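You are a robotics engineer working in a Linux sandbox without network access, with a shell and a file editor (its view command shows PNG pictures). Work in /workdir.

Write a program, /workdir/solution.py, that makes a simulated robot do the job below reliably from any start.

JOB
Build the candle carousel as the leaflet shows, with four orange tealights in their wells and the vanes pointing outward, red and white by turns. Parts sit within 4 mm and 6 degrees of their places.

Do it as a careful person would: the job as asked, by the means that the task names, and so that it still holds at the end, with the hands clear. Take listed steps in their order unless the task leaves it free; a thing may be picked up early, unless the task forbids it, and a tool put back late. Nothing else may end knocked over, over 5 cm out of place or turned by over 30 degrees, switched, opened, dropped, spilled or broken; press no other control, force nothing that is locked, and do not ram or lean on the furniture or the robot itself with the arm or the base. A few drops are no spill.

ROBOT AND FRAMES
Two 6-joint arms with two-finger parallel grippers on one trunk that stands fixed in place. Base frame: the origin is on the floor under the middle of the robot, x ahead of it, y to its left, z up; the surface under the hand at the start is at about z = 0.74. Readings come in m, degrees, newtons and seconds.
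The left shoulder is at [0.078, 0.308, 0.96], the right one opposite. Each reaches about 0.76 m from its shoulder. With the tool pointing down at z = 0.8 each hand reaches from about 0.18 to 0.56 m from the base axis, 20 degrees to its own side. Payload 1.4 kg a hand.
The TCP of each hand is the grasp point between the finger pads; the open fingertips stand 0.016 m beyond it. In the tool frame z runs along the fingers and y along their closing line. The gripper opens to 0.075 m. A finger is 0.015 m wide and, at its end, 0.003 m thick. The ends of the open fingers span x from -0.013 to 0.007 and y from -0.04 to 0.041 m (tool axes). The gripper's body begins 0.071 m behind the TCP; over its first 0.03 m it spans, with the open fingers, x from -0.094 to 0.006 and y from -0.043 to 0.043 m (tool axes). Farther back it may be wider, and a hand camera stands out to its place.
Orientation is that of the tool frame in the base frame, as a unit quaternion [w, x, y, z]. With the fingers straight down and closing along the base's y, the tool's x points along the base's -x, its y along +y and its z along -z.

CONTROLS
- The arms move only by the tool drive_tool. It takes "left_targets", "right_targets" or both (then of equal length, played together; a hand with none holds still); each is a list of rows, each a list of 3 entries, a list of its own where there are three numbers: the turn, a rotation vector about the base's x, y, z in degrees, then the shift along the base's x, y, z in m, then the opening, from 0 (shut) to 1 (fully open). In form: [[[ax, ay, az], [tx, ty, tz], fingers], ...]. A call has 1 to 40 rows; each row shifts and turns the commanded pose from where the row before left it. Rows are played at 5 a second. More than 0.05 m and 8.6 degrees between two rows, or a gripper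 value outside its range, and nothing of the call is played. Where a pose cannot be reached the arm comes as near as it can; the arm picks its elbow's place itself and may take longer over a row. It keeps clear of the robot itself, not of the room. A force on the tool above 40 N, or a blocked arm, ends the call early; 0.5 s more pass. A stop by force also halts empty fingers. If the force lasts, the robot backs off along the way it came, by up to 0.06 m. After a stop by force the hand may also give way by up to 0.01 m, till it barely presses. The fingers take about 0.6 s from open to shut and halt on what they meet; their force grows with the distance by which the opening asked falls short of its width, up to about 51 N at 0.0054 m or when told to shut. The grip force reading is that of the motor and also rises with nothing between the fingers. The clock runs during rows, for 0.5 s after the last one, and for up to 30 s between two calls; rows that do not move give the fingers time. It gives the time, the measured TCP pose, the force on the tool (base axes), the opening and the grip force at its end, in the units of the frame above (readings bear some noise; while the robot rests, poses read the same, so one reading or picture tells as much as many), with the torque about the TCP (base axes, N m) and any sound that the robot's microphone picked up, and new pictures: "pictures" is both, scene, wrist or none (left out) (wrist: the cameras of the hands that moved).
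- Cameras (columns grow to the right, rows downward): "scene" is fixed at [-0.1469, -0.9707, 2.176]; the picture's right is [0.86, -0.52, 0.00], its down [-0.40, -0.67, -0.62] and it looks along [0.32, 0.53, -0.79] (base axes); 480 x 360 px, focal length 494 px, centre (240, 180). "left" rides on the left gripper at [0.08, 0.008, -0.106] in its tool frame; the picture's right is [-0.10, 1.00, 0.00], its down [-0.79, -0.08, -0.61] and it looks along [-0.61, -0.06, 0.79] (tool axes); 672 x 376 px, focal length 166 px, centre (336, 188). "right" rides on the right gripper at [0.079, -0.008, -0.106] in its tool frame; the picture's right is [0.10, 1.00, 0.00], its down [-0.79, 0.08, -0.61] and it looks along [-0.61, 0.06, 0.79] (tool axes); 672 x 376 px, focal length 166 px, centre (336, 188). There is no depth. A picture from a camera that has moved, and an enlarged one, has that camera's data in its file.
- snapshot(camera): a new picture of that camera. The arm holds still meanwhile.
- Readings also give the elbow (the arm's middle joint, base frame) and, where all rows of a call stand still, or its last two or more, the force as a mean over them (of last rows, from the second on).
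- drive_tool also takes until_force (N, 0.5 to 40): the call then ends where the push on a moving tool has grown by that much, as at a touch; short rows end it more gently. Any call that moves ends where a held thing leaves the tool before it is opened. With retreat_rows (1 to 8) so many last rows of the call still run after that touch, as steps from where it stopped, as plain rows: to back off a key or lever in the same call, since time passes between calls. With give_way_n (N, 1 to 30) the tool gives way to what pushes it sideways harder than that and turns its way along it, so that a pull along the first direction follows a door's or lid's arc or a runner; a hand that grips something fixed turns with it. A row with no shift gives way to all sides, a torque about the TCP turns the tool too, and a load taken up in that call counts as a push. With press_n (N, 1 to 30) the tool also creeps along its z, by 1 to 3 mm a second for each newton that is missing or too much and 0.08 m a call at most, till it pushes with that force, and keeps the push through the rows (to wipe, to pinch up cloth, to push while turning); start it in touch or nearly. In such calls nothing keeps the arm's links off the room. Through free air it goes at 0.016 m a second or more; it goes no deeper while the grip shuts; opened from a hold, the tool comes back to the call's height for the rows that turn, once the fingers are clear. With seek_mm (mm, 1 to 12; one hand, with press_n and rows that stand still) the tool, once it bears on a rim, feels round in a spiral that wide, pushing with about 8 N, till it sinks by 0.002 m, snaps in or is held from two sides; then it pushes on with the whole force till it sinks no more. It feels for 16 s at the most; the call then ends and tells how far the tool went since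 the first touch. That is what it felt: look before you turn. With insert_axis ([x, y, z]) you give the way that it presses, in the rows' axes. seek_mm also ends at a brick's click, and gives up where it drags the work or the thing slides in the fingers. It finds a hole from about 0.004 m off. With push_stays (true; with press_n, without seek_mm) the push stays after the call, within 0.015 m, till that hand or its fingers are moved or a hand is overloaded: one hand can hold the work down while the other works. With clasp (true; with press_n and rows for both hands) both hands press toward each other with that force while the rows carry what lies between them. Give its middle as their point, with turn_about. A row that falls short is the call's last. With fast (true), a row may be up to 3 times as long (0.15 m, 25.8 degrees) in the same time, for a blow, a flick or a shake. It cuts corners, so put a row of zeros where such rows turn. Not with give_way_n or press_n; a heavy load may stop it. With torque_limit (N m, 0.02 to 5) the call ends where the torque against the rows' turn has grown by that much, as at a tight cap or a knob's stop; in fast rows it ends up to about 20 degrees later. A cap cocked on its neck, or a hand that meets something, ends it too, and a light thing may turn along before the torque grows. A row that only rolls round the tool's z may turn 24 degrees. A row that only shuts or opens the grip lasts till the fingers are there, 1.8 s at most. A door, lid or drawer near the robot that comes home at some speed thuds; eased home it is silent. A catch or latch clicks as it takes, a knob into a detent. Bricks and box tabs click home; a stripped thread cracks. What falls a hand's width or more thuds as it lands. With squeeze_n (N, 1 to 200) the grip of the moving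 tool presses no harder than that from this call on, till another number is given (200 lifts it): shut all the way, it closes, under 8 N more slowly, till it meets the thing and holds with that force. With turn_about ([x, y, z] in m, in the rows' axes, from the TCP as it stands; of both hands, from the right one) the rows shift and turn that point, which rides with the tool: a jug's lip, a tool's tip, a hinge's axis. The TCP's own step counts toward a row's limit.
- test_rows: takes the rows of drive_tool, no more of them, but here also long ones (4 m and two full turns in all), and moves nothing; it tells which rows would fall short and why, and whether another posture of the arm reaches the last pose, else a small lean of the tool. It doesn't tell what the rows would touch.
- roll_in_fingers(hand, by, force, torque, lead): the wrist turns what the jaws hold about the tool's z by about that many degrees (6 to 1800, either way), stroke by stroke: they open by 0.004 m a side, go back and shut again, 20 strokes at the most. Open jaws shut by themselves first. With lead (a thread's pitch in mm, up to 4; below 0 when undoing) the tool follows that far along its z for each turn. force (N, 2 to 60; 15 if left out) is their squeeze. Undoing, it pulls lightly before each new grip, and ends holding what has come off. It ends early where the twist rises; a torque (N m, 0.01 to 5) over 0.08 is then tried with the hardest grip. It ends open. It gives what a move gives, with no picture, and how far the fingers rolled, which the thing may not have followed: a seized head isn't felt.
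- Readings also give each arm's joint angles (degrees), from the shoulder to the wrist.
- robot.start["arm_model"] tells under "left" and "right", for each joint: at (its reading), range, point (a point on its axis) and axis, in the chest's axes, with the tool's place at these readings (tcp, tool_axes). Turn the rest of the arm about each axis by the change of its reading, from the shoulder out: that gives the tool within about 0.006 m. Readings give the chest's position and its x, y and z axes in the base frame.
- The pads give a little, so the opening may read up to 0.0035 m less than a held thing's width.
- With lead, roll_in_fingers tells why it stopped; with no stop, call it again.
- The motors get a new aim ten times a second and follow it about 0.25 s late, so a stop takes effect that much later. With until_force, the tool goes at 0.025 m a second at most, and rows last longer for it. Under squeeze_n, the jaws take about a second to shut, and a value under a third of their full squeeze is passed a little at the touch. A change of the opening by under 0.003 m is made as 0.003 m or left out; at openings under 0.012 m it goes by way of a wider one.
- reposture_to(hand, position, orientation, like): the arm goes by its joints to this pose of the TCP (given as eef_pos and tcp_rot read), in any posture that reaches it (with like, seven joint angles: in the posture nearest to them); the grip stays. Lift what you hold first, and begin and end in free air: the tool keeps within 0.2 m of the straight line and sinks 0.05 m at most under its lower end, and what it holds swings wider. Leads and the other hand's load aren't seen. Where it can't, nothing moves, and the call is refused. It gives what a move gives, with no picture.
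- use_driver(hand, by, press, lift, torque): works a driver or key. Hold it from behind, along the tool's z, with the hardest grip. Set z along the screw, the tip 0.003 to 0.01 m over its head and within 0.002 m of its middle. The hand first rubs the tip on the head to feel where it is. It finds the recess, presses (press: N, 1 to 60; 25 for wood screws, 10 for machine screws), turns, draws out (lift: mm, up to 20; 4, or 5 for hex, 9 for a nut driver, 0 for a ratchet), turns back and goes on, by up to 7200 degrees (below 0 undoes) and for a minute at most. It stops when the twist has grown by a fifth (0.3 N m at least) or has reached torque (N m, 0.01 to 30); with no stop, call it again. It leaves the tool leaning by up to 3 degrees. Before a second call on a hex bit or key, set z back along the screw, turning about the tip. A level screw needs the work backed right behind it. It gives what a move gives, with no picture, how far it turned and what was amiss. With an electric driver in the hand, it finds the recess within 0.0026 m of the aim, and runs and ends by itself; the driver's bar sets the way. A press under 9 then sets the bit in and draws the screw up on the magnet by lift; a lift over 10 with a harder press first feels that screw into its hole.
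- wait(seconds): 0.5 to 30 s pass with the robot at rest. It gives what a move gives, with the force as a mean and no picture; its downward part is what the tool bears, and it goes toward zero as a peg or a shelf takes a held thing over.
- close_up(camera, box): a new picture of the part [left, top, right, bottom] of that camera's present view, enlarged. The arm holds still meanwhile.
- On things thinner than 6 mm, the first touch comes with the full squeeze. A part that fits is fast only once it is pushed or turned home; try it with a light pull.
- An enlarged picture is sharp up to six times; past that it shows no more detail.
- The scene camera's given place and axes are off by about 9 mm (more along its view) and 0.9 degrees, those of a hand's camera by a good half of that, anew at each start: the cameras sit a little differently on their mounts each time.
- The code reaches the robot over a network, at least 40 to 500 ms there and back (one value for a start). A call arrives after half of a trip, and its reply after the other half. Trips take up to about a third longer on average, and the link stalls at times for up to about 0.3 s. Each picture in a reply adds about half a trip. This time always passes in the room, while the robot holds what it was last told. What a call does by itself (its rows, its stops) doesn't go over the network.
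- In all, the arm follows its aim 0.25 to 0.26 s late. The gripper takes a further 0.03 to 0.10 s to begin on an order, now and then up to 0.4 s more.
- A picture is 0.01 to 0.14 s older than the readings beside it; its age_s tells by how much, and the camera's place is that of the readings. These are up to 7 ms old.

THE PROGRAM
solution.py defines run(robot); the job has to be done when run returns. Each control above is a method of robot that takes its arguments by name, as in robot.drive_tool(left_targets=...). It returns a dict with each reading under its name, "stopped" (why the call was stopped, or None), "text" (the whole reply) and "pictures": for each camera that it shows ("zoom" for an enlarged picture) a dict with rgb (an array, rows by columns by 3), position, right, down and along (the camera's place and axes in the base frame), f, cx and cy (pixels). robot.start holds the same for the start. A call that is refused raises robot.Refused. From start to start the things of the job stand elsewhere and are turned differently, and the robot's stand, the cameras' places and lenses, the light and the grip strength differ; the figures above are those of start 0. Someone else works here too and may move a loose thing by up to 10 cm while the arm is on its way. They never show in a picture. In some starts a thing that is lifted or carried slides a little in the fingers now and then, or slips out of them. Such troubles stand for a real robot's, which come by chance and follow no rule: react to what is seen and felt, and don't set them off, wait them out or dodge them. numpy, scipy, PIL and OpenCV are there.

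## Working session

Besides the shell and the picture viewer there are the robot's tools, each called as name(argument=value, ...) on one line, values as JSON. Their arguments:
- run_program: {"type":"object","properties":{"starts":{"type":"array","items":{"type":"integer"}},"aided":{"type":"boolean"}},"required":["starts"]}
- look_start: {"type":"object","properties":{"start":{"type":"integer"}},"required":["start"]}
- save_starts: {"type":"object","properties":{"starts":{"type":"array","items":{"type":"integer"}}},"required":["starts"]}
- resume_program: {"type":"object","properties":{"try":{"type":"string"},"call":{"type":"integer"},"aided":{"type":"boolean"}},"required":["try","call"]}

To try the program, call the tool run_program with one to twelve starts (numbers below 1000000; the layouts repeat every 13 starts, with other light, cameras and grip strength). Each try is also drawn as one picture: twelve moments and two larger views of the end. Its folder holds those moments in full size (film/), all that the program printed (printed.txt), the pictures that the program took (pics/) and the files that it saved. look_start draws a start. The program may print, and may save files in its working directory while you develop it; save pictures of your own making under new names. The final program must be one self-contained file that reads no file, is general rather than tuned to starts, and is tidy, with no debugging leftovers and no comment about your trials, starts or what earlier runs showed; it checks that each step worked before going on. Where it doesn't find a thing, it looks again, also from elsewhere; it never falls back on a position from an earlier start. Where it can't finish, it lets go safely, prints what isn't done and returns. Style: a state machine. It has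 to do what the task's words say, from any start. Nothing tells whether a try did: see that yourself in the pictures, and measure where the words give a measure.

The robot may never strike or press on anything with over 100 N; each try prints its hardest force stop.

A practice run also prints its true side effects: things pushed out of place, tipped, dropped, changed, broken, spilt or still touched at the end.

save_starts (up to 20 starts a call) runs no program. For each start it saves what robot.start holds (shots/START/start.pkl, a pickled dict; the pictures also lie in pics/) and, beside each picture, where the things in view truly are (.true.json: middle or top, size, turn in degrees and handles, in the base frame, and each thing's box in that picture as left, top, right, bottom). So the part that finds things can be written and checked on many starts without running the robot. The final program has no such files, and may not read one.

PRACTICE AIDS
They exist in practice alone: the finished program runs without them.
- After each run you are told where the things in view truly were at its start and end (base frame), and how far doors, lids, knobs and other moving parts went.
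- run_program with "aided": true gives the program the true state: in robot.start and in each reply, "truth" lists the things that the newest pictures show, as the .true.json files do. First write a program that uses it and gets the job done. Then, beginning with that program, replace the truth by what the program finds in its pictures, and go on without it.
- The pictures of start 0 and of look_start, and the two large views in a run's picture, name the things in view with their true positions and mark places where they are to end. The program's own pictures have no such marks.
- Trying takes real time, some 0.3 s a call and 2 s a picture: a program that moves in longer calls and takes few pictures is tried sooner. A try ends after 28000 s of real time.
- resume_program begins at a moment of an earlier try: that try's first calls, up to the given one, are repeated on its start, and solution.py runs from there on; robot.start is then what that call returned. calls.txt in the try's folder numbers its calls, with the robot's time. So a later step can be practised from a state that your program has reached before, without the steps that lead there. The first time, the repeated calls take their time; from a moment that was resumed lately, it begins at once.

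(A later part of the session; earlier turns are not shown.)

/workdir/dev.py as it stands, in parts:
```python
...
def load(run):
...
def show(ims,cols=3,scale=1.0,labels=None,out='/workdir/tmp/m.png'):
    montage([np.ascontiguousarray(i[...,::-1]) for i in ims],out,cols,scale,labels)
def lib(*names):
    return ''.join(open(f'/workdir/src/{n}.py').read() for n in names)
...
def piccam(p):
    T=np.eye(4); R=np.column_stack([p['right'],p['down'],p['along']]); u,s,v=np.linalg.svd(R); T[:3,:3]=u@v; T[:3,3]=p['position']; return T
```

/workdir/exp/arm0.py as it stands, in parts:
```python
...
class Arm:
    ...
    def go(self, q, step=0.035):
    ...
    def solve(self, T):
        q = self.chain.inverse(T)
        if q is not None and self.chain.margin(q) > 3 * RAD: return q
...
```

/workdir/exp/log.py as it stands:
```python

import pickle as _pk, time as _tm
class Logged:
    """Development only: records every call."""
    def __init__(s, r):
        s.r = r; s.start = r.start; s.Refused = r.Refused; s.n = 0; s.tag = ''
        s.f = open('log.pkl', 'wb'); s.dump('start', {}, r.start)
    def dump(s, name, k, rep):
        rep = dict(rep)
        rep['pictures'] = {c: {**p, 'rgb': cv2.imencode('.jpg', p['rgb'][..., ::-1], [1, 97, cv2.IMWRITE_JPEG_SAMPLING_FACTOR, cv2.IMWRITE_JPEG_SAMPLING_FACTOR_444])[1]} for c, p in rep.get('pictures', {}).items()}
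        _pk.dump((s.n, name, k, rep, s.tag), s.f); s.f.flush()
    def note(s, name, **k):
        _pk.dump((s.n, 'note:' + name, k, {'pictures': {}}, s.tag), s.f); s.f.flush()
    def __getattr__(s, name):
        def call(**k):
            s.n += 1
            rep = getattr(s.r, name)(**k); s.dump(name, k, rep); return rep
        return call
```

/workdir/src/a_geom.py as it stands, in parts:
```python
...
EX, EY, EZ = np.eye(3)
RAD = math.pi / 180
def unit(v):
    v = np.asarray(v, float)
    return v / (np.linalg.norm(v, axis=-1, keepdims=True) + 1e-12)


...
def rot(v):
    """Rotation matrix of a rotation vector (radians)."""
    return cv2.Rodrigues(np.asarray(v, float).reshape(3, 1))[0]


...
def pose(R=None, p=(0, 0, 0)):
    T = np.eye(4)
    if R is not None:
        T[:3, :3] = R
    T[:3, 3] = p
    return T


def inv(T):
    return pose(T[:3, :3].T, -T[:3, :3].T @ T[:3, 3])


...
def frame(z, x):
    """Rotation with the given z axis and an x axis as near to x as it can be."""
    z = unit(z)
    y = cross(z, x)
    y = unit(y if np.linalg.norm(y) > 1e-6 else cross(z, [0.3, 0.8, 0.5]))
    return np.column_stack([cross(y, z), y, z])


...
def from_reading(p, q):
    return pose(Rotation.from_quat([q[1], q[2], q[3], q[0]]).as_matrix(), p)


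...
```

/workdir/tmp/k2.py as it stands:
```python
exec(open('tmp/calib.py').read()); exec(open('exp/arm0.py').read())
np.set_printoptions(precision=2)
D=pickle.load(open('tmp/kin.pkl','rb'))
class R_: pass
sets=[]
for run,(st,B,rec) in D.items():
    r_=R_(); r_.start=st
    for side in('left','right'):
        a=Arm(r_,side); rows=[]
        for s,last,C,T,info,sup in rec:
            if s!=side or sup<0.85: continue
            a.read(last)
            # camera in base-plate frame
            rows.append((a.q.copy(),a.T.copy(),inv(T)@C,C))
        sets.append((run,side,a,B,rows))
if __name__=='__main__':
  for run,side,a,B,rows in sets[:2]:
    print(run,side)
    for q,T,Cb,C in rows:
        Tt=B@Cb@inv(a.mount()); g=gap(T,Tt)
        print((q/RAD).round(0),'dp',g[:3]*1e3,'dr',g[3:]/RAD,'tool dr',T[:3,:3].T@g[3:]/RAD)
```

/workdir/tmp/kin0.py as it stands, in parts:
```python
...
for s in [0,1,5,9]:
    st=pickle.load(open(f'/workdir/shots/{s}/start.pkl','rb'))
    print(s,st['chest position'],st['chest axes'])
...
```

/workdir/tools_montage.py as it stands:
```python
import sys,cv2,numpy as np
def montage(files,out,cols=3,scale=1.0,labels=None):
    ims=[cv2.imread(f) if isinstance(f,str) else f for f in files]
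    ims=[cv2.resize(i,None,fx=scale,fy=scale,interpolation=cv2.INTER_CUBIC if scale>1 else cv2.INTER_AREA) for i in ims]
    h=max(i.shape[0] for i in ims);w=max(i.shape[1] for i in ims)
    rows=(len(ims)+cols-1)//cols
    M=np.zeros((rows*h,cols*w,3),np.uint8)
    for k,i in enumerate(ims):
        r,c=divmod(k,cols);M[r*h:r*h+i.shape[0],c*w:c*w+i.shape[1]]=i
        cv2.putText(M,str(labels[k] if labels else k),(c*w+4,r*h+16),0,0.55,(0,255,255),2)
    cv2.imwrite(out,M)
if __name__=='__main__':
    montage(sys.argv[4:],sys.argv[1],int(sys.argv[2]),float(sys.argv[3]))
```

```bash
cd /workdir && cat tmp/s1.py | head -40; echo ------; head -40 tmp/s3.py; echo -----; head -50 tmp/g5.py; echo ----; cat tmp/k4.py | head -80; cat exp/e7.py
```

```text
exec(open('tmp/calib.py').read())
import json
tr=json.load(open('shots/4/pics/000_scene.true.json'))['things']
for t in tr: print(t['name'],t['centre'],t['yaw'],t['tilt'])
def vane(x,tone='any'):
    xb,x1,w,h,px,py,pl,pt,tip,zc,pitch,th,xa,ya,xw,yw,xc,yc,yd=np.array(x)*1e-3; pitch*=1e3*RAD; xe=xb+0.088
    s=Shape()
    s.box((xb,-w,0),(x1,w,h),tone,count=8)
    sq=lambda a,b,z:[(-a,-b,z),(a,-b,z),(a,b,z),(-a,b,z)]
    s.prism(sq(px,py,-pl),sq(px,py,0),tone,5); s.prism(sq(px-tip,py-tip,-pt),sq(px,py,-pl),tone,3)
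    o=[(xa,-ya),(xw,-yw),(xc,-yc),(xe,-yd),(xe,yd),(xc,yc),(xw,yw),(xa,ya)]
    R=rot(EX*pitch)
    s.prism(*[[R@[a,b,k*th/2]+zc*EZ for a,b in o] for k in(-1,1)],tone,12)
    return s.done()
L=load(6); P={n:r['pictures']['zoom'] for n,name,k,r,t in L if name=='close_up'}
x0=[-3.5,27,3.5,12,3.5,3.5,11,14,1.2,6,30,2.5,24.5,8,72,22,80,17,7]
if __name__=='__main__':
  ims=[]
  for sign in(1,-1):
    x=list(x0); x[10]*=sign; S=vane(x)
    for n in (29,32,35,38,41,44,47):
        v=View(P[n],piccam(P[n]))
        best=None
        g=v.rgb.min(2); lb,k=ndimage.label(g>150); i=1+np.argmax(ndimage.sum(g>150,lb,range(1,k+1))); c=np.array(ndimage.center_of_mass(lb==i))[::-1]
        for yaw in (90,-90):
            R=rot(EZ*yaw*RAD); p=v.on_level(c,0.772)-R@[0.048,0,0.006]
            f=fit_shape(v,S,pose(R,p),stiffness(0.01,4),(30,20,12,8,5,3))
            if best is None or f.support>best.support: best=f
        print(sign,n,round(best.support,2),best.T[:3,0].round(2),best.T[:3,2].round(2))
        if n in(29,44,47): ims.append(draw(v,[(S,best.T)]))
  show(ims,3,0.9)
------
__name__='x'
exec(open('tmp/s1.py').read().replace("for t in tr: print(t['name'],t['centre'],t['yaw'],t['tilt'])",""))
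exec(open('tmp/s2.py').read().split("x=np.array(x0,float)")[0].split('\n',2)[2])
x,Ts=pickle.load(open('tmp/vane.pkl','rb'))
rack=Shape(); rack.box((-0.01,-0.02,-0.02),(0.01,0.02,-0.0003)); rack.done()
obs=[[View(P[n],piccam(P[n])),T,[(rack,T)] if n<50 else ()] for n,T in zip((29,32,35,38,41,44,47,59,62,65,50,53,56),Ts) if n not in(29,62)]
x=calibrate(vane,[-4,28.5,4,12.4,4,4,11.5,14,1.6,6.2,30,2,26,9,72,22,80,18,8],obs,4,reach=3,sig=[0.001,1,1,1,0.001,0.001]+[1]*13)
def tree(x):
    x=np.array(x)*1e-3; s=Shape()
    rt,zt,r1,z1,z1b,r2,z2,z2b,r3,z3,z3b,r4,z4,r5,ch=x
    s.turned([(rt,0),(rt,zt),(r1,zt),(r1,z1),(r2,z1b),(r2,z2),(r3,z2b),(r3,z3),(r4,z3b),(r4,z4),(r5,0.076)],'any',24)
    s.circle(np.zeros(3),ch,(0,-1),(0,-1),count=16)
    return s.done()
t0=[11,13,23,24,28,18,38,42,13.5,52,56,8.5,70,5,5.5]
for st in range(2):
  S=tree(t0); obs=[]
  for n in (69,72,75):
    v=View(P[n],piccam(P[n])); c=centroid(v.rgb[...,1]>1.3*v.rgb[...,0])
    Rs=[frame(heading(a*RAD)*0.96-0.276*EZ,EZ) for a in range(0,360,20)]
    b=search(v,S,Rs,c,0.758,[0,0,0.034]); print(n,b.support,b.T[:3,2]); obs.append([v,b.T])
  for reach in(12,8,5,3): t0=calibrate(tree,t0,obs,3,reach=reach,sig=[3]*15,verbose=reach==3)
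ims=[draw(o[0],[(tree(t0),o[1])]) for o in obs]
def hub(x):
    r,rt,zt,hr,ha,hb,cr,ci,cz=np.array(x)*1e-3; s=Shape()
    s.turned([(r,-0.03),(r,-zt),(rt,0)],'any',60)
    for k in range(6):
        e,f=heading(k*math.pi/3),heading(k*math.pi/3+math.pi/2)
        c=[(hr+a*ha)*e+b*hb*f for a,b in((-1,-1),(1,-1),(1,1),(-1,1))]
        for i in range(4): s.line(c[i],c[(i+1)%4],EZ,EZ,c[i]+c[(i+1)%4]-2*hr*e,'dark',5)
    s.circle(np.zeros(3),cr,count=16); s.circle(-cz*EZ,ci,count=16)
    return s.done()
h0=[28.7,27.5,1.2,21,4.3,4.3,4.2,3.2,1]
for st in range(2):
  S=hub(h0); obs=[]
  for n,c in ((90,(365,270)),(93,(410,270))):
    v=View(P[n],piccam(P[n]))
    Rs=[rot(heading(t*RAD)*0.2)@rot(EZ*a*RAD) for a in range(0,60,12) for t in range(0,360,90)]
    b=search(v,S,Rs,np.array(c),0.776,[0,0,0]); print(n,b.support,b.T[:3,2]); obs.append([v,b.T])
  for reach in(8,5,3): h0=calibrate(hub,h0,obs,3,reach=reach,sig=[1]*9,verbose=reach==3)
ims+=[draw(o[0],[(hub(h0),o[1])]) for o in obs]
-----
src=open('tmp/calib.py').read()
src=src.replace("S=build(x); Sd=[build(x+np.eye(K)[k]*1e-2) for k in range(K)]","cache={}").replace("v,T=o[:2]; bl=o[2] if len(o)>2 else ()","v,T=o[:2]; bl=(); w=o[2]\n            if w not in cache: cache[w]=build(x,w),[build(x+np.eye(K)[k]*1e-2,w) for k in range(K)]\n            S,Sd=cache[w]").replace("stiffness(0.02,10),(reach*1.5,reach),bl)","o[3],(reach*1.5,reach),bl,o[4])")
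exec(src)
def fingers(x,w):
    x=np.array(x)*1e-3; s=Shape()
    zk,y0,yk,yb,yi,zi=x[:6]
    zs=[0.016,zi,zk,-0.026,-0.036,-0.05]; xs=list(x[6:11])+[-0.09]
    for k in(1,-1):
        rings=[]
        for z,xb in zip(zs,xs):
            yo=np.interp(z,[-0.05,zk,0.016],[yb,yk,y0]); yn=np.interp(z,[-0.05,zi,0.016],[yi,0,0])
            rings.append(np.array([(0.006,k*(w/2+yn),z),(xb,k*(w/2+yn),z),(xb,k*(w/2+yo),z),(0.006,k*(w/2+yo),z)]))
        for i,(a,b) in enumerate(zip(rings,rings[1:])):
            n=len(s.rows); s.prism(a,b,'dark',10)
            rows=s.rows[n:]; s.rows=s.rows[:n]+[r for j,r in enumerate(rows) if (j//10%3==0 and (i<4 or j//30 in(0,3))) or (i==0 and j//10%3==1)]
        s.solid([(a,k*(w/2+b),c) for a in(0.006,-0.094) for b in(0,0.028) for c in(-0.05,-0.07)])
    return s.done()
x=[-14,2.5,7.5,23,2,0,-5,-22,-37,-52,-72]
obs=[]
L=load('runs/009_start6')
tips={83:None,85:((1560-1276,63),(.006,.007,.016)),90:((828-638,455-357),(-.006,.038,.016)),92:((1562-1276,430-357),(-.006,.007,.016)),97:((816-638,825-714),(.006,-.038,.016)),99:((1546-1276,795-714),(.006,-.007,.016))}
for n,name,k,r,t in L:
    if name=='drive_tool': last=r
    if name=='close_up' and tips.get(n):
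        p=r['pictures']['zoom']; v=View(p,piccam(p)); T=from_reading(last['right_eef_pos'],last['right_tcp_rot']); w=round(last['right_gripper_width'],4)
        uv,X=tips[n]; Y=apply(T,X); T=shifted(T,v.C[:3,3]+v.rays(np.array(uv)/0.95)*np.linalg.norm(Y-v.C[:3,3])-Y)
        T=fit_shape(v,fingers(x,w),T,stiffness(0.005,3),(20,12,8)).T
        obs.append([v,T,w,stiffness(0.01,3),T])
own=[]
for run in('runs/006_start4','runs/007_start2','runs/007_start6','runs/007_start13'):
  for n,name,k,r,t in load(run):
    if 'left_gripper_width' in r: last=r
    if name=='close_up' and t=='fingers':
        p=r['pictures']['zoom']; c=k['camera']; w=round(last[c+'_gripper_width'],4)
        if (p['f']<400)!=(w>0.05) and not(p['f']<400 and w>0.03): continue
        v=View(p,piccam(p)); T=from_reading(last[c+'_eef_pos'],last[c+'_tcp_rot'])
        f=fit_shape(v,fingers(x,w),T,stiffness(0.004,0.7),(30,20,12,8,5) if p['f']>400 else(16,10,6,4))
        own.append([v,f.T,w,stiffness(0.008,0.7),T,run[-2:]+c,p['f']])
for o in own: o.append(fit_shape(o[0],fingers(x,o[2]),o[1],o[3],(4,3),anchor=o[4]).support)

for reach in(8,5,3): x=calibrate(fingers,x,obs+[o for o in own if o[-1]>0.3],2,reach=reach,sig=[2]*11,verbose=reach==3)
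for o in own:
    f=fit_shape(o[0],fingers(x,o[2]),o[1],o[3],(6,4,3),anchor=o[4]); o[1]=f.T
    g=gap(np.eye(4),inv(o[4])@f.T); print(o[5],o[2],round(o[6]),round(f.support,2),(g[:3]*1e3).round(1),(g[3:]/RAD).round(1))
ims=[draw(o[0],[(fingers(x,o[2]),o[1])]) for o in obs[:3]+own[:12:2]]
show(ims,3,0.9)
----
exec(open('tmp/k3.py').read().split("N={")[0])
N={'off':6,'flex':4,'lash':3,'gain':6,'root':3,'len':2,'lin':36}
parts=['off','flex','root']
for run,side,a,B,rows in sets:
    ch=a.chain; M=a.mount(); G=[grav(ch,r[0]) for r in rows]
    # direction of last motion
    L=load(run); prev=None; dirs={}
    for n,name,k,r,t in L:
        if name=='drive_tool' and side+'_targets' in k:
            a.read(r)
            if prev is not None: dirs[tuple(a.q.round(5))]=a.q-prev
            prev=a.q.copy()
    S=[np.clip(dirs[tuple(r[0].round(5))]/RAD,-1,1) for r in rows]
    def res(x,raw=False):
        out=[]
        for (q,T,Cb,C),g,s in zip(rows,G,S):
            Tm,b=model(x,parts,ch,q+x[-6:]*s*RAD,g,M)
            Bb=nudged(B,np.r_[b[:2]*1e-3,0,0,0,b[2]*RAD])
            e=gap(Tm,Bb@Cb@inv(M)); out.append(np.r_[e[:3]*1e3,e[3:]/RAD*4] if raw!=2 else np.linalg.solve(ch.jacobian(q)[1],e)/RAD)
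        if raw: return np.array(out)
        return np.r_[np.ravel(out),x*0.3,x[6:9]*2]
    r=least_squares(res,np.zeros(15+sum(N[p] for p in parts)),loss='soft_l1',max_nfev=15)
    e=res(r.x,1)
    print(run[-2:],side[0],'mad mm',np.median(np.abs(e[:,:3]),0)*1.5,'deg',np.median(np.abs(e[:,3:]),0)*1.5/4,'joint',np.median(np.abs(res(r.x,2)),0)*1.5)
    print('    mount',r.x[:6],'base',r.x[6:9],'off',r.x[9:15],'flex',r.x[15:19],'root',r.x[19:22],'dir',r.x[-6:])
print(np.array(G).min(0),np.array(G).max(0))
print(np.c_[res(r.x,2),np.array(S).round(0)][:14])

def run(robot):
    robot = Logged(robot)
    L, R = Arm(robot, 'left'), Arm(robot, 'right')
    for k, (p, yaw, pitch) in enumerate((((0.33, 0.25, 1.06), 0, 15), ((0.40, 0.30, 1.02), -55, 8))):
        for a, s in ((L, 1), (R, -1)):
            T = pose(rot(EZ * yaw * s * RAD) @ rot(-EY * pitch * RAD) @ frame(-EZ, -EX), np.array(p) * [1, s, 1])
            q = a.solve(T); a.go(q); a.go(q)
        for a, s in ((L, 1), (R, -1)):
            robot.tag = f'wide{k}'; robot.snapshot(camera=a.side)
            robot.tag = f'mid{k}'; a.crop(336, 95, 2.2)
            if k == 0:
                robot.tag = 'tile'
                for x in (0.36, 0.55): a.zoom([x, 0.28 * s, 0.75], 3.6)
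```

View /workdir/start0/pics/000_scene.png

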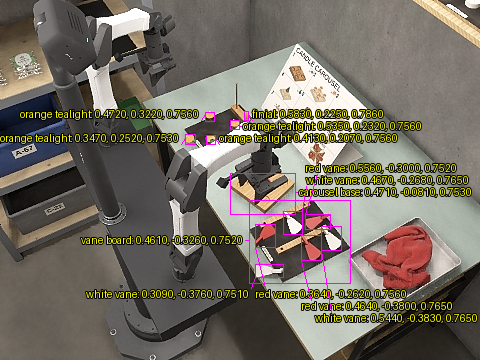

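```bash
cd /workdir && ls shots shots/4 shots/4/pics; python3 - <<'E'
import json,glob
f=sorted(glob.glob('/workdir/shots/4/**/*scene*.true.json',recursive=True))[0]
d=json.load(open(f))
print(type(d))
for x in (d if isinstance(d,list) else d.get('things',d)): print(x)
E
```

```text
shots:
0
1
10
1004
11
12
13
14
17
2
21
26
3
4
5
55555
6
7
8
9

shots/4:
pics
start.pkl

shots/4/pics:
000_left.json
000_left.png
000_left.true.json
000_right.json
000_right.png
000_right.true.json
000_scene.json
000_scene.png
000_scene.true.json
<class 'dict'>
{'name': 'carousel base', 'centre': [0.475, 0.121, 0.753], 'size': [0.164, 0.164, 0.026], 'yaw': 96.0, 'tilt': 0, 'foot_top_z': [0.74, 0.766], 'box': [178, 144, 239, 203]}
{'name': 'spindle', 'centre': [0.555, 0.483, 0.826], 'size': [0.006, 0.006, 0.15], 'yaw': -90.0, 'tilt': 1, 'foot_top_z': [0.751, 0.901], 'box': [67, 106, 89, 132]}
{'name': 'wooden tree', 'centre': [0.335, 0.206, 0.758], 'size': [0.046, 0.046, 0.076], 'yaw': -11.0, 'tilt': 106, 'foot_top_z': [0.725, 0.79], 'box': [155, 206, 184, 225]}
{'name': 'vane hub', 'centre': [0.606, 0.328, 0.761], 'size': [0.057, 0.058, 0.03], 'yaw': -158.0, 'tilt': 12, 'foot_top_z': [0.738, 0.784], 'box': [134, 111, 156, 133]}
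{'name': 'finial', 'centre': [0.554, 0.413, 0.786], 'size': [0.016, 0.016, 0.051], 'yaw': -90.0, 'tilt': 0, 'foot_top_z': [0.761, 0.812], 'box': [105, 126, 114, 136]}
{'name': 'orange tealight', 'centre': [0.37, 0.508, 0.756], 'size': [0.038, 0.038, 0.015], 'yaw': 99.0, 'tilt': 0, 'foot_top_z': [0.749, 0.764], 'box': [55, 185, 71, 200]}
{'name': 'orange tealight', 'centre': [0.321, 0.426, 0.754], 'size': [0.038, 0.038, 0.015], 'yaw': -23.0, 'tilt': 21, 'foot_top_z': [0.738, 0.77], 'box': [81, 206, 96, 221]}
{'name': 'orange tealight', 'centre': [0.487, 0.482, 0.756], 'size': [0.038, 0.038, 0.015], 'yaw': -13.0, 'tilt': 0, 'foot_top_z': [0.749, 0.764], 'box': [76, 147, 91, 161]}
{'name': 'orange tealight', 'centre': [0.41, 0.401, 0.756], 'size': [0.038, 0.038, 0.015], 'yaw': -120.0, 'tilt': 0, 'foot_top_z': [0.749, 0.764], 'box': [98, 176, 113, 190]}
{'name': 'red vane', 'centre': [0.365, 0.002, 0.753], 'size': [0.088, 0.039, 0.032], 'yaw': -8.0, 'tilt': 90, 'foot_top_z': [0.725, 0.781], 'box': [240, 200, 253, 234]}
{'name': 'white vane', 'centre': [0.464, -0.087, 0.765], 'size': [0.088, 0.039, 0.032], 'yaw': -90.0, 'tilt': 2, 'foot_top_z': [0.748, 0.783], 'box': [268, 177, 301, 193]}
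{'name': 'red vane', 'centre': [0.464, -0.199, 0.765], 'size': [0.088, 0.039, 0.032], 'yaw': -90.0, 'tilt': 2, 'foot_top_z': [0.748, 0.783], 'box': [309, 182, 342, 197]}
{'name': 'white vane', 'centre': [0.38, -0.237, 0.752], 'size': [0.088, 0.039, 0.032], 'yaw': -85.0, 'tilt': 33, 'foot_top_z': [0.717, 0.788], 'box': [320, 214, 352, 230]}
{'name': 'red vane', 'centre': [0.612, -0.084, 0.749], 'size': [0.088, 0.039, 0.032], 'yaw': -109.0, 'tilt': 48, 'foot_top_z': [0.719, 0.778], 'box': [271, 127, 302, 147]}
{'name': 'white vane', 'centre': [0.544, -0.199, 0.765], 'size': [0.088, 0.039, 0.032], 'yaw': -90.0, 'tilt': 2, 'foot_top_z': [0.748, 0.783], 'box': [311, 154, 343, 170]}
{'name': 'spindle board', 'centre': [0.46, 0.405, 0.755], 'size': [0.22, 0.26, 0.031], 'yaw': -90.0, 'tilt': 0, 'foot_top_z': [0.74, 0.771], 'box': [58, 122, 156, 217]}
```

```bash
cd /workdir && cat > tmp/v2.py <<'E'
from dev import *
L=load('runs/012_start4'); 
print([(n,name,t,k.get('camera')) for n,name,k,r,t in L if r['pictures'] and n])
ims=[list(r['pictures'].values())[0]['rgb'] for n,name,k,r,t in L if t in('mid0','tile') and name=='close_up']
show(ims,3,0.95)
E
./py tmp/v2.py
```

```text
[(5, 'snapshot', 'wide0', 'left'), (6, 'close_up', 'mid0', 'left'), (7, 'close_up', 'tile', 'left'), (8, 'close_up', 'tile', 'left'), (9, 'snapshot', 'wide0', 'right'), (10, 'close_up', 'mid0', 'right'), (11, 'close_up', 'tile', 'right'), (12, 'close_up', 'tile', 'right'), (17, 'snapshot', 'wide1', 'left'), (18, 'close_up', 'mid1', 'left'), (19, 'snapshot', 'wide1', 'right'), (20, 'close_up', 'mid1', 'right')]
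```

View /workdir/tmp/m.png

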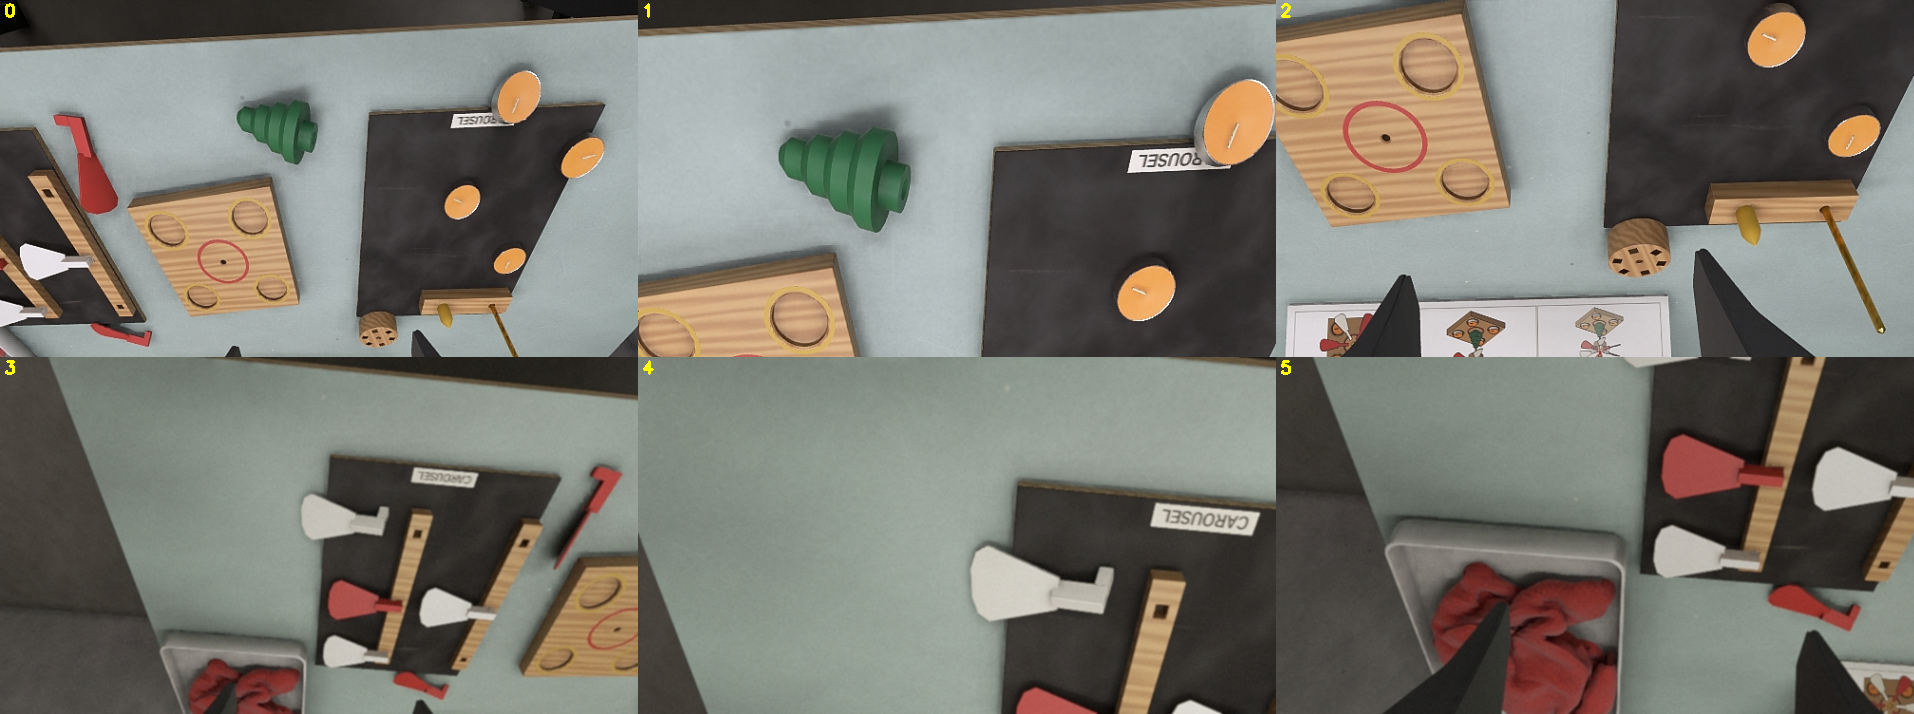

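```bash
cd /workdir && cat > exp/e8.py <<'E'

def run(robot):
    robot = Logged(robot)
    L, R = Arm(robot, 'left'), Arm(robot, 'right')
    def P(s, y, tilt=50, roll=0):
        z = unit([0.35, -s * math.sin(tilt * RAD), -math.cos(tilt * RAD)])
        return pose(frame(z, [-1, 0, 0]) @ rot(EZ * roll * RAD), [0.36, s * y, 1.0])
    for a, s in ((L, 1), (R, -1)):
        a.grip = 0.3
        q = a.solve(P(s, 0.1)); a.go(q); a.go(q)
    q = L.solve(P(1, 0.025)); L.go(q); L.go(q)
    for y in (0.07, 0.05, 0.035, 0.025, 0.015):
        q = R.solve(P(-1, y)); R.go(q)
        print(y, (R.T[:3, 3] * 1e3).round(), (L.T[:3, 3] * 1e3).round(), R.reply['text'][:150].replace('\n', '|'))
    robot.close_up(camera='scene', box=[130, 60, 290, 220])
    robot.snapshot(camera='left'); robot.snapshot(camera='right')
    r = robot.test_rows(right_targets=[[[0, 0, 0], [0, 0.005, 0], 0.3]] * 12)
    print(r['text'][:900])
E
cat src/a_geom.py exp/log.py exp/arm0.py exp/e8.py > solution.py
```

```text
(no output)
```

run_program(starts=[4])

```text
start 4: the program ran to its end; ended at 21 s after 15 calls; force stops 0; side effects: none; picture: runs/013_start4/film.png
truly, at the start (base frame, m): carousel base middle [0.475, 0.121, 0.753], turned 96.0 degrees; spindle middle [0.555, 0.483, 0.826], turned -90.0 degrees; wooden tree middle [0.335, 0.206, 0.758], turned -11.0 degrees; vane hub middle [0.606, 0.328, 0.761], turned -158.0 degrees; finial middle [0.554, 0.413, 0.786], turned -90.0 degrees; orange tealight middle [0.37, 0.508, 0.756], turned 99.0 degrees; orange tealight middle [0.321, 0.426, 0.754], turned -23.0 degrees; orange tealight middle [0.487, 0.482, 0.756], turned -13.0 degrees; orange tealight middle [0.41, 0.401, 0.756], turned -120.0 degrees;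 red vane middle [0.365, 0.002, 0.753], turned -8.0 degrees; white vane middle [0.464, -0.087, 0.765], turned -90.0 degrees; red vane middle [0.464, -0.199, 0.765], turned -90.0 degrees; white vane middle [0.38, -0.237, 0.752], turned -85.0 degrees; red vane middle [0.612, -0.084, 0.749], turned -109.0 degrees; white vane middle [0.544, -0.199, 0.765], turned -90.0 degrees; spindle board middle [0.46, 0.405, 0.755], turned -90.0 degrees
truly, at the end (base frame, m): carousel base middle [0.475, 0.121, 0.753], turned 96.0 degrees; spindle middle [0.555, 0.483, 0.826], turned -90.0 degrees; wooden tree middle [0.335, 0.206, 0.758], turned -11.0 degrees; vane hub middle [0.606, 0.328, 0.761], turned -158.0 degrees; finial middle [0.554, 0.413, 0.786], turned -90.0 degrees; orange tealight middle [0.37, 0.508, 0.756], turned 99.0 degrees; orange tealight middle [0.321, 0.426, 0.754], turned -23.0 degrees; orange tealight middle [0.487, 0.482, 0.756], turned -13.0 degrees; orange tealight middle [0.41, 0.401, 0.756], turned -120.0 degrees; red vane middle [0.365, 0.002, 0.753], turned -8.0 degrees; white vane middle [0.464, -0.087, 0.765], turned -90.0 degrees; red vane middle [0.464, -0.199, 0.765], turned -90.0 degrees; white vane middle [0.38, -0.237, 0.752], turned -85.0 degrees; red vane middle [0.612, -0.084, 0.749], turned -109.0 degrees; white vane middle [0.544, -0.199, 0.765], turned -90.0 degrees; vane board middle [0.46, -0.145, 0.752], turned -90.0 degrees
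0.07 [356. -70. 996.] [ 360.   24. 1001.] clock: 13.5|left_eef_pos: [0.3597, 0.0245, 1.0011]|left_tcp_rot: [0.153, -0.067, 0.892, -0.42]|left_wrist_force: [-4.7, 1.0, -3.3]|left_wrist_torque: 
0.05 [359. -51. 999.] [ 360.   24. 1001.] clock: 14.8|left_eef_pos: [0.3598, 0.0244, 1.0013]|left_tcp_rot: [0.153, -0.067, 0.892, -0.42]|left_wrist_force: [-4.1, 1.8, -2.7]|left_wrist_torque: 
0.035 [356. -37. 996.] [ 360.   24. 1001.] clock: 16.0|left_eef_pos: [0.36, 0.0244, 1.0015]|left_tcp_rot: [0.153, -0.068, 0.892, -0.419]|left_wrist_force: [-4.0, 2.0, -3.1]|left_wrist_torque: [
0.025 [ 358.  -26. 1000.] [ 360.   24. 1001.] clock: 17.4|left_eef_pos: [0.3601, 0.0246, 1.0015]|left_tcp_rot: [0.153, -0.068, 0.892, -0.419]|left_wrist_force: [-5.6, 2.4, -3.1]|left_wrist_torque:
0.015 [356. -18. 997.] [ 360.   24. 1001.] clock: 18.6|left_eef_pos: [0.3602, 0.0245, 1.0017]|left_tcp_rot: [0.154, -0.067, 0.892, -0.419]|left_wrist_force: [-3.7, 1.5, -2.7]|left_wrist_torque:
every row is in reach
```

```bash
cd /workdir && cat > tmp/v2.py <<'E'
from dev import *
L=load(13); 
ims=[list(r['pictures'].values())[0]['rgb'] for n,name,k,r,t in L if name in('close_up','snapshot')]
ims[0]=cv2.resize(ims[0],(376,376)); ims[0]=np.pad(ims[0],((0,0),(148,148),(0,0)))
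show(ims,3,0.9)
print(L[0][3]['arm_model']['right'])
E
./py tmp/v2.py; cat runs/013_start4/printed.txt | head -3
```

```text
{'at': [-19.4, 7.31, 0.0, 101.85, 72.82, 90.84, -18.47], 'range': [[-148.0, 173.0], [-88.0, 118.0], [0.0, 0.0], [2.0, 175.0], [-88.0, 88.0], [2.0, 178.0], [-118.0, 118.0]], 'point': [[0.06, -0.3, -0.0409], [0.0789, -0.3066, 0.0], [0.0789, -0.3066, 0.0], [0.1105, -0.3178, 0.2619], [0.3474, -0.4012, 0.2381], [0.3822, -0.4135, 0.1628], [0.3437, -0.4005, 0.1289]], 'axis': [[0.0, 0.0, 1.0], [0.3322, 0.9432, 0.0], [0.0, 0.0, 0.0], [0.3322, 0.9432, 0.0], [0.3322, 0.9432, 0.0], [-0.9426, 0.332, 0.0346], [-0.0375, -0.0023, -0.9993]], 'slides': [False, False, False, False, False, False, False], 'tcp': [0.2948, -0.4001, -0.0004], 'tool_axes': [[-0.9992, 0.016, 0.0374], [0.0159, 0.9999, -0.0029], [-0.0375, -0.0023, -0.9993]]}
0.07 [356. -70. 996.] [ 360.   24. 1001.] clock: 13.5|left_eef_pos: [0.3597, 0.0245, 1.0011]|left_tcp_rot: [0.153, -0.067, 0.892, -0.42]|left_wrist_force: [-4.7, 1.0, -3.3]|left_wrist_torque: 
0.05 [359. -51. 999.] [ 360.   24. 1001.] clock: 14.8|left_eef_pos: [0.3598, 0.0244, 1.0013]|left_tcp_rot: [0.153, -0.067, 0.892, -0.42]|left_wrist_force: [-4.1, 1.8, -2.7]|left_wrist_torque: 
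0.035 [356. -37. 996.] [ 360.   24. 1001.] clock: 16.0|left_eef_pos: [0.36, 0.0244, 1.0015]|left_tcp_rot: [0.153, -0.068, 0.892, -0.419]|left_wrist_force: [-4.0, 2.0, -3.1]|left_wrist_torque: [
```

View /workdir/tmp/m.png

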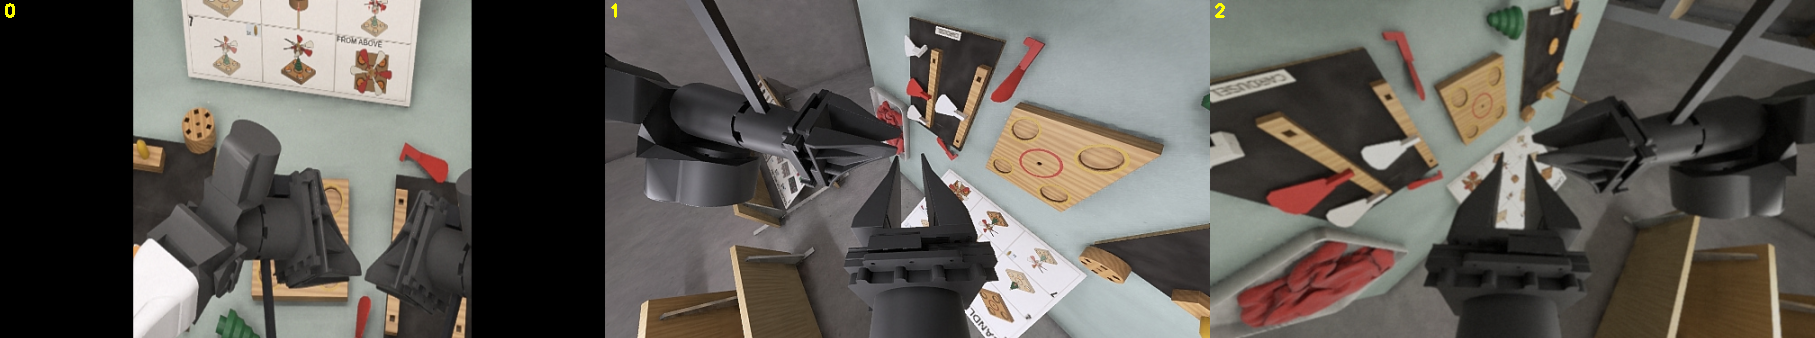

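```bash
cd /workdir && cat tmp/k3.py | head -60; timeout 500 ./py tmp/k4.py 2>&1 | head -24; cat tmp/ctl.py | head -60
```

```text
exec(open('tmp/k2.py').read().split("if __name__")[0])
def grav(ch,q):
    T,P,A=ch.links(q)
    # masses: upper arm, forearm, wrist, wrist2, hand
    coms=[(1,1.24,(P[1]+P[2])/2),(2,0.85,(P[2]+P[3])/2),(3,0.46,(P[3]+P[4])/2),(4,0.35,P[5]),(5,0.6,apply(T,[-0.044,0,-0.09]))]
    return np.array([sum(m*9.81*A[j]@cross(c-P[j],-EZ) for k,m,c in coms if k>=j) for j in range(6)])
def model(x,parts,ch,q,g,M):
    i=0;dq=np.zeros(6);pre=np.eye(4)
    def take(n):
        nonlocal i; i+=n; return x[i-n:i]
    m=take(6); b=take(3)
    if 'off' in parts: dq+=take(6)*RAD
    if 'flex' in parts: dq[1:5]+=take(4)*g[1:5]*RAD
    if 'lash' in parts: dq[2:5]+=take(3)*np.tanh(g[2:5]/0.05)*RAD
    if 'gain' in parts: dq+=take(6)*(q-[0.3,0.3,1.5,1,1.5,0])*RAD
    if 'root' in parts:
        r=take(3); pre=turn_about(ch.points[0],np.r_[r[:2],0]*RAD)@pose(None,[0,0,r[2]*1e-3])
    T=ch.forward(q+dq)
    if 'len' in parts:
        _,P,A=ch.links(q+dq); l=take(2)*1e-3; T=shifted(T,l[0]*unit(P[2]-P[1])+l[1]*unit(P[3]-P[2]))
    if 'lin' in parts:
        W=take(36).reshape(6,6); T=nudged(T,W@(q-[0.3,0.3,1.5,1,1.5,0])*np.r_[[1e-3]*3,[RAD]*3])
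    return pre@T@pose(rot(m[3:]*RAD),m[:3]*1e-3),b
N={'off':6,'flex':4,'lash':3,'gain':6,'root':3,'len':2,'lin':36}
for parts in [['off'],['off','flex'],['off','flex','lash'],['off','flex','lash','root'],['off','flex','lash','gain'],['off','flex','lash','root','len','gain'],['off','flex','lash','lin']]:
    print(parts)
    for run,side,a,B,rows in sets:
        ch=a.chain; M=a.mount(); G=[grav(ch,r[0]) for r in rows]
        def res(x,raw=False):
            out=[]
            for (q,T,Cb,C),g in zip(rows,G):
                Tm,b=model(x,parts,ch,q,g,M)
                Bb=nudged(B,np.r_[b[:2]*1e-3,0,0,0,b[2]*RAD])
                e=gap(Tm,Bb@Cb@inv(M)); out.append(np.r_[e[:3]*1e3,e[3:]/RAD*4])
            if raw: return np.array(out)
            return np.r_[np.ravel(out),x*0.03,x[6:9]*2]
        r=least_squares(res,np.zeros(9+sum(N[p] for p in parts)),loss='soft_l1',max_nfev=15)
        e=res(r.x,True)
        print('  ',run[-2:],side[0],'rms mm',np.sqrt((e[:,:3]**2).mean(0)),'deg',np.sqrt((e[:,3:]**2).mean(0))/4, r.x[np.r_[0:6,9:len(r.x)]] if parts in(['off','flex','lash'],['off']) else '')
t6 l mad mm [0.6  0.59 0.53] deg [0.11 0.06 0.09] joint [0.13 0.11 0.22 0.2  0.13 0.16]
    mount [-0.36 -1.89 -3.32  0.17  0.2   0.84] base [ 6.45 -0.75 -0.7 ] off [ 1.24  0.23  0.77 -2.43  2.15  0.45] flex [ 0.05 -0.14  0.35  1.19] root [-0.09 -0.96 -2.19] dir [-0.14 -0.06 -0.06 -0.01 -0.02  0.04]
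t6 r mad mm [0.45 0.51 0.48] deg [0.15 0.15 0.07] joint [0.08 0.33 0.58 0.5  0.17 0.1 ]
    mount [ 2.14 -4.   -1.92  0.09  0.22  0.1 ] base [-1.24 -0.7  -0.62] off [-0.78  0.43 -0.33  0.71 -1.   -2.18] flex [0.02 0.08 0.47 0.03] root [-0.25 -0.28  1.69] dir [-0.18 -0.09 -0.02 -0.01 -0.05  0.04]
t2 l mad mm [0.47 0.75 0.41] deg [0.16 0.1  0.16] joint [0.17 0.15 0.26 0.27 0.14 0.28]
    mount [-3.29  0.77 -1.6   0.71 -0.51 -0.06] base [ 6.33 -0.45 -0.89] off [ 0.51  0.06  1.74 -3.24  0.24 -0.51] flex [ 0.09 -0.16  0.22  0.61] root [ 0.04 -1.7  -3.28] dir [-0.12 -0.04 -0.03 -0.01 -0.09  0.13]
t2 r mad mm [0.6  0.34 0.32] deg [0.1  0.09 0.13] joint [0.09 0.19 0.34 0.28 0.08 0.18]
    mount [-1.29 -2.23  3.22  0.18  0.54 -0.6 ] base [-0.57 -0.29 -0.27] off [ 0.58  0.14  0.23 -0.4   1.61 -2.53] flex [ 0.02 -0.01  0.53 -0.5 ] root [-0.1  -0.08  1.08] dir [-0.16 -0.1  -0.03  0.01 -0.05  0.14]
13 l mad mm [0.87 1.04 0.77] deg [0.16 0.26 0.11] joint [0.12 0.33 0.63 0.71 0.22 0.27]
    mount [ 2.16 -4.32 -4.84  0.56  0.04  1.04] base [ 0.15 -0.38 -0.34] off [ 0.7  -1.22  0.66 -2.15 -0.51  1.06] flex [ 0.13  0.11 -0.09  1.2 ] root [-0.54 -1.34 -7.04] dir [-0.16 -0.05  0.04  0.01 -0.19 -0.03]
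13 r mad mm [0.54 0.56 0.43] deg [0.07 0.09 0.08] joint [0.09 0.17 0.23 0.16 0.09 0.13]
    mount [-9.7  -3.47  4.89 -0.02 -0.25  0.34] base [4.27 0.85 0.56] off [ 0.2   0.53  0.76 -2.06 -0.58 -2.36] flex [ 0.04 -0.03 -0.06  0.56] root [-0.01 -1.4  -3.09] dir [-0.15 -0.07 -0.05  0.05 -0.1  -0.03]
[ 0.    2.49  4.31 -0.12 -0.42 -0.  ] [ 0.   10.02  5.43  1.02  0.22  0.  ]
[[-0.19 -0.1   0.23 -0.08 -0.09 -0.19  1.   -0.    1.   -1.   -1.    1.  ]
 [-0.1  -0.4   0.51 -0.27 -0.16 -0.08  1.    1.   -1.    1.    1.   -1.  ]
 [-0.15  0.13 -0.09  0.1  -0.09 -0.2  -1.   -1.    1.   -1.   -1.    1.  ]
 [-0.05  0.13 -0.19  0.22 -0.04 -0.26 -1.    1.   -1.    1.   -1.    1.  ]
 [-0.01 -0.17  0.37 -0.    0.02 -0.03  1.   -1.    1.   -1.    1.    1.  ]
 [ 0.16  0.07  0.   -0.1   0.09  0.11  1.    1.   -1.    1.    1.   -1.  ]
 [ 0.16  0.07 -0.    0.04  0.08  0.07 -1.   -1.   -1.   -1.   -1.   -1.  ]
 [ 0.03  0.1   0.08 -0.11 -0.01  0.14  1.    1.    1.    1.    1.    1.  ]
 [-0.02 -0.33  0.2  -0.02 -0.04 -0.   -1.   -1.    1.    1.   -0.   -1.  ]
 [-0.13  0.02 -0.09  0.03 -0.13 -0.09 -1.    1.   -1.    1.    1.    1.  ]
 [ 0.05  0.12 -0.21  0.09  0.05 -0.02 -1.   -1.    1.   -1.   -1.    1.  ]
import sys,pickle
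exec(open('/workdir/src/a_geom.py').read())
np.set_printoptions(precision=2,suppress=True,linewidth=200)
st=pickle.load(open('/workdir/shots/0/start.pkl','rb'))
ch=Chain(st['arm_model']['right'],pose(np.array(st['chest axes']).T,st['chest position']))
L=pickle.load(open('/workdir/runs/004_start0/log.pkl','rb'))
Tc=from_reading(st['right_eef_pos'],st['right_tcp_rot'])
for tag,rows,r in L:
    for a,t,g in rows: Tc=nudged(Tc,np.r_[t,np.array(a)*RAD])
    q=np.array(r['right_joint angles'])[ch.JOINTS]*RAD
    T=from_reading(r['right_eef_pos'],r['right_tcp_rot'])
    q2=ch.inverse(T,q); qc=ch.inverse(Tc,q)
    J=ch.jacobian(q2)[1]
    tau=J.T@np.r_[r['right_wrist_force'],r['right_wrist_torque']]
    print(tag.ljust(8),(qc-q2)/RAD,'tau',tau,'q',q2/RAD)
```

```bash
cd /workdir && cat > tmp/t1.py <<'E'
import json,glob,numpy as np,pickle
for s in range(13):
    tr={}
    for c in('scene','left','right'):
        for t in json.load(open(f'shots/{s}/pics/000_{c}.true.json'))['things']: tr[(t['name'],tuple(t['centre']))]=t
    tr=list(tr.values())
    g=lambda n:[t for t in tr if t['name'].endswith(n)]
    o=''
    b=g('base')[0]; o+=f"{s} base {b['centre'][:2]} y{b['yaw']:.0f} "
    for bn,ns in(('spindle board',('spindle','finial')),('vane board',(' vane',))):
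        if not g(bn): o+='no '+bn; continue
        B=g(bn)[0]; o+=f"| {bn[0]}b {(np.array(B['centre'][:2])-b['centre'][:2]).round(3).tolist()} y{B['yaw']:.0f} "
        for n in ns:
            for t in g(n):
                if t['tilt']<4: o+=str(((np.array(t['centre'])-B['centre'])[:2]*1e3).round().astype(int).tolist()).replace(' ','')
    print(o)
from dev import *
exec(lib('a_geom'))
for s in (0,1,2,3,1004):
    st=pickle.load(open(f'shots/{s}/start.pkl','rb'))
    for c in('left','right'):
        M=inv(from_reading(st[c+'_eef_pos'],st[c+'_tcp_rot']))@piccam(st['pictures'][c]); print(s,c,M[:3,3],M[:3,2],M[:3,0],st['pictures'][c]['f'],st['chest position'])
E
./py tmp/t1.py
```

```text
0 base [0.471, -0.081] y-163 no spindle board| vb [-0.01, -0.245] y-92 [6,58][3,-54][83,-57]
1 base [0.466, -0.062] y-63 | sb [-0.005, 0.277] y-89 [94,79][93,10]no vane board
2 base [0.464, 0.003] y104 no spindle board| vb [-0.021, -0.241] y-89 [3,58][85,-53]
3 base [0.541, 0.082] y-92 | sb [-0.034, 0.312] y-94 [100,71][94,2]no vane board
4 base [0.475, 0.121] y96 | sb [-0.015, 0.284] y-90 [95,78][94,8]no vane board
5 base [0.479, 0.01] y-95 | sb [0.009, 0.308] y-81 [82,92][91,23]no vane board
6 base [0.369, 0.014] y104 no spindle board| vb [0.041, -0.259] y-90 [4,58][4,-54][129,69][84,-54]
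7 base [0.539, 0.006] y-89 no spindle board| vb [-0.029, -0.251] y-90 [4,58][4,-54][-76,-54][84,-54]
8 base [0.454, 0.103] y-68 no spindle board| vb [0.002, -0.283] y-87 [1,58][6,-54][-74,-58][86,-50]
9 base [0.394, -0.037] y89 no spindle board| vb [0.064, -0.241] y-95 [10,57][-1,-55][79,-62]
10 base [0.433, 0.073] y34 no spindle board| vb [-0.028, -0.299] y-92 [6,58][2,-54][82,-57]
11 base [0.511, 0.042] y-4 no spindle board| vb [-0.001, -0.287] y-90 [4,58][4,-54][84,-54]
12 base [0.472, -0.098] y95 | sb [0.049, 0.301] y-87 [92,82][94,12]| vb [0.038, -0.247] y-90 [-106,102][4,58][4,-54][84,-54]
0 left [ 0.0802  0.0083 -0.106 ] [-0.61   -0.0594  0.7901] [-0.0966  0.9953  0.0003] 166.5 [-0.0, -0.0, 0.9599]
0 right [ 0.0799 -0.0083 -0.1061] [-0.6093  0.0595  0.7907] [ 0.0971  0.9953 -0.0001] 166.5 [-0.0, -0.0, 0.9599]
1 left [ 0.08    0.0085 -0.1062] [-0.609  -0.0593  0.791 ] [-0.0968  0.9953  0.    ] 166.5 [-0.0, -0.0, 0.96]
1 right [ 0.0822 -0.0083 -0.1044] [-0.6082  0.0612  0.7914] [ 0.0992  0.9951 -0.0008] 166.5 [-0.0, -0.0, 0.96]
2 left [ 0.0793  0.0087 -0.106 ] [-0.6069 -0.06    0.7925] [-0.0976  0.9952  0.0006] 166.5 [0.0, -0.0001, 0.96]
2 right [ 0.0801 -0.0078 -0.1061] [-0.6079  0.0594  0.7918] [0.0974 0.9952 0.0001] 166.5 [0.0, -0.0001, 0.96]
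3 left [ 0.0798  0.0077 -0.1063] [-0.6073 -0.0609  0.7921] [-0.0978  0.9952  0.0015] 166.5 [-0.0, -0.0, 0.9598]
3 right [ 0.0795 -0.0084 -0.106 ] [-0.6095  0.0589  0.7906] [0.0971 0.9953 0.0007] 166.5 [-0.0, -0.0, 0.9598]
1004 left [ 0.0799  0.0079 -0.1063] [-0.6099 -0.0594  0.7903] [-0.0969  0.9953  0.    ] 166.5 [0.0001, -0.0001, 0.9601]
1004 right [ 0.0799 -0.0079 -0.1062] [-0.6104  0.0586  0.7899] [0.0973 0.9953 0.0014] 166.5 [0.0001, -0.0001, 0.9601]
```

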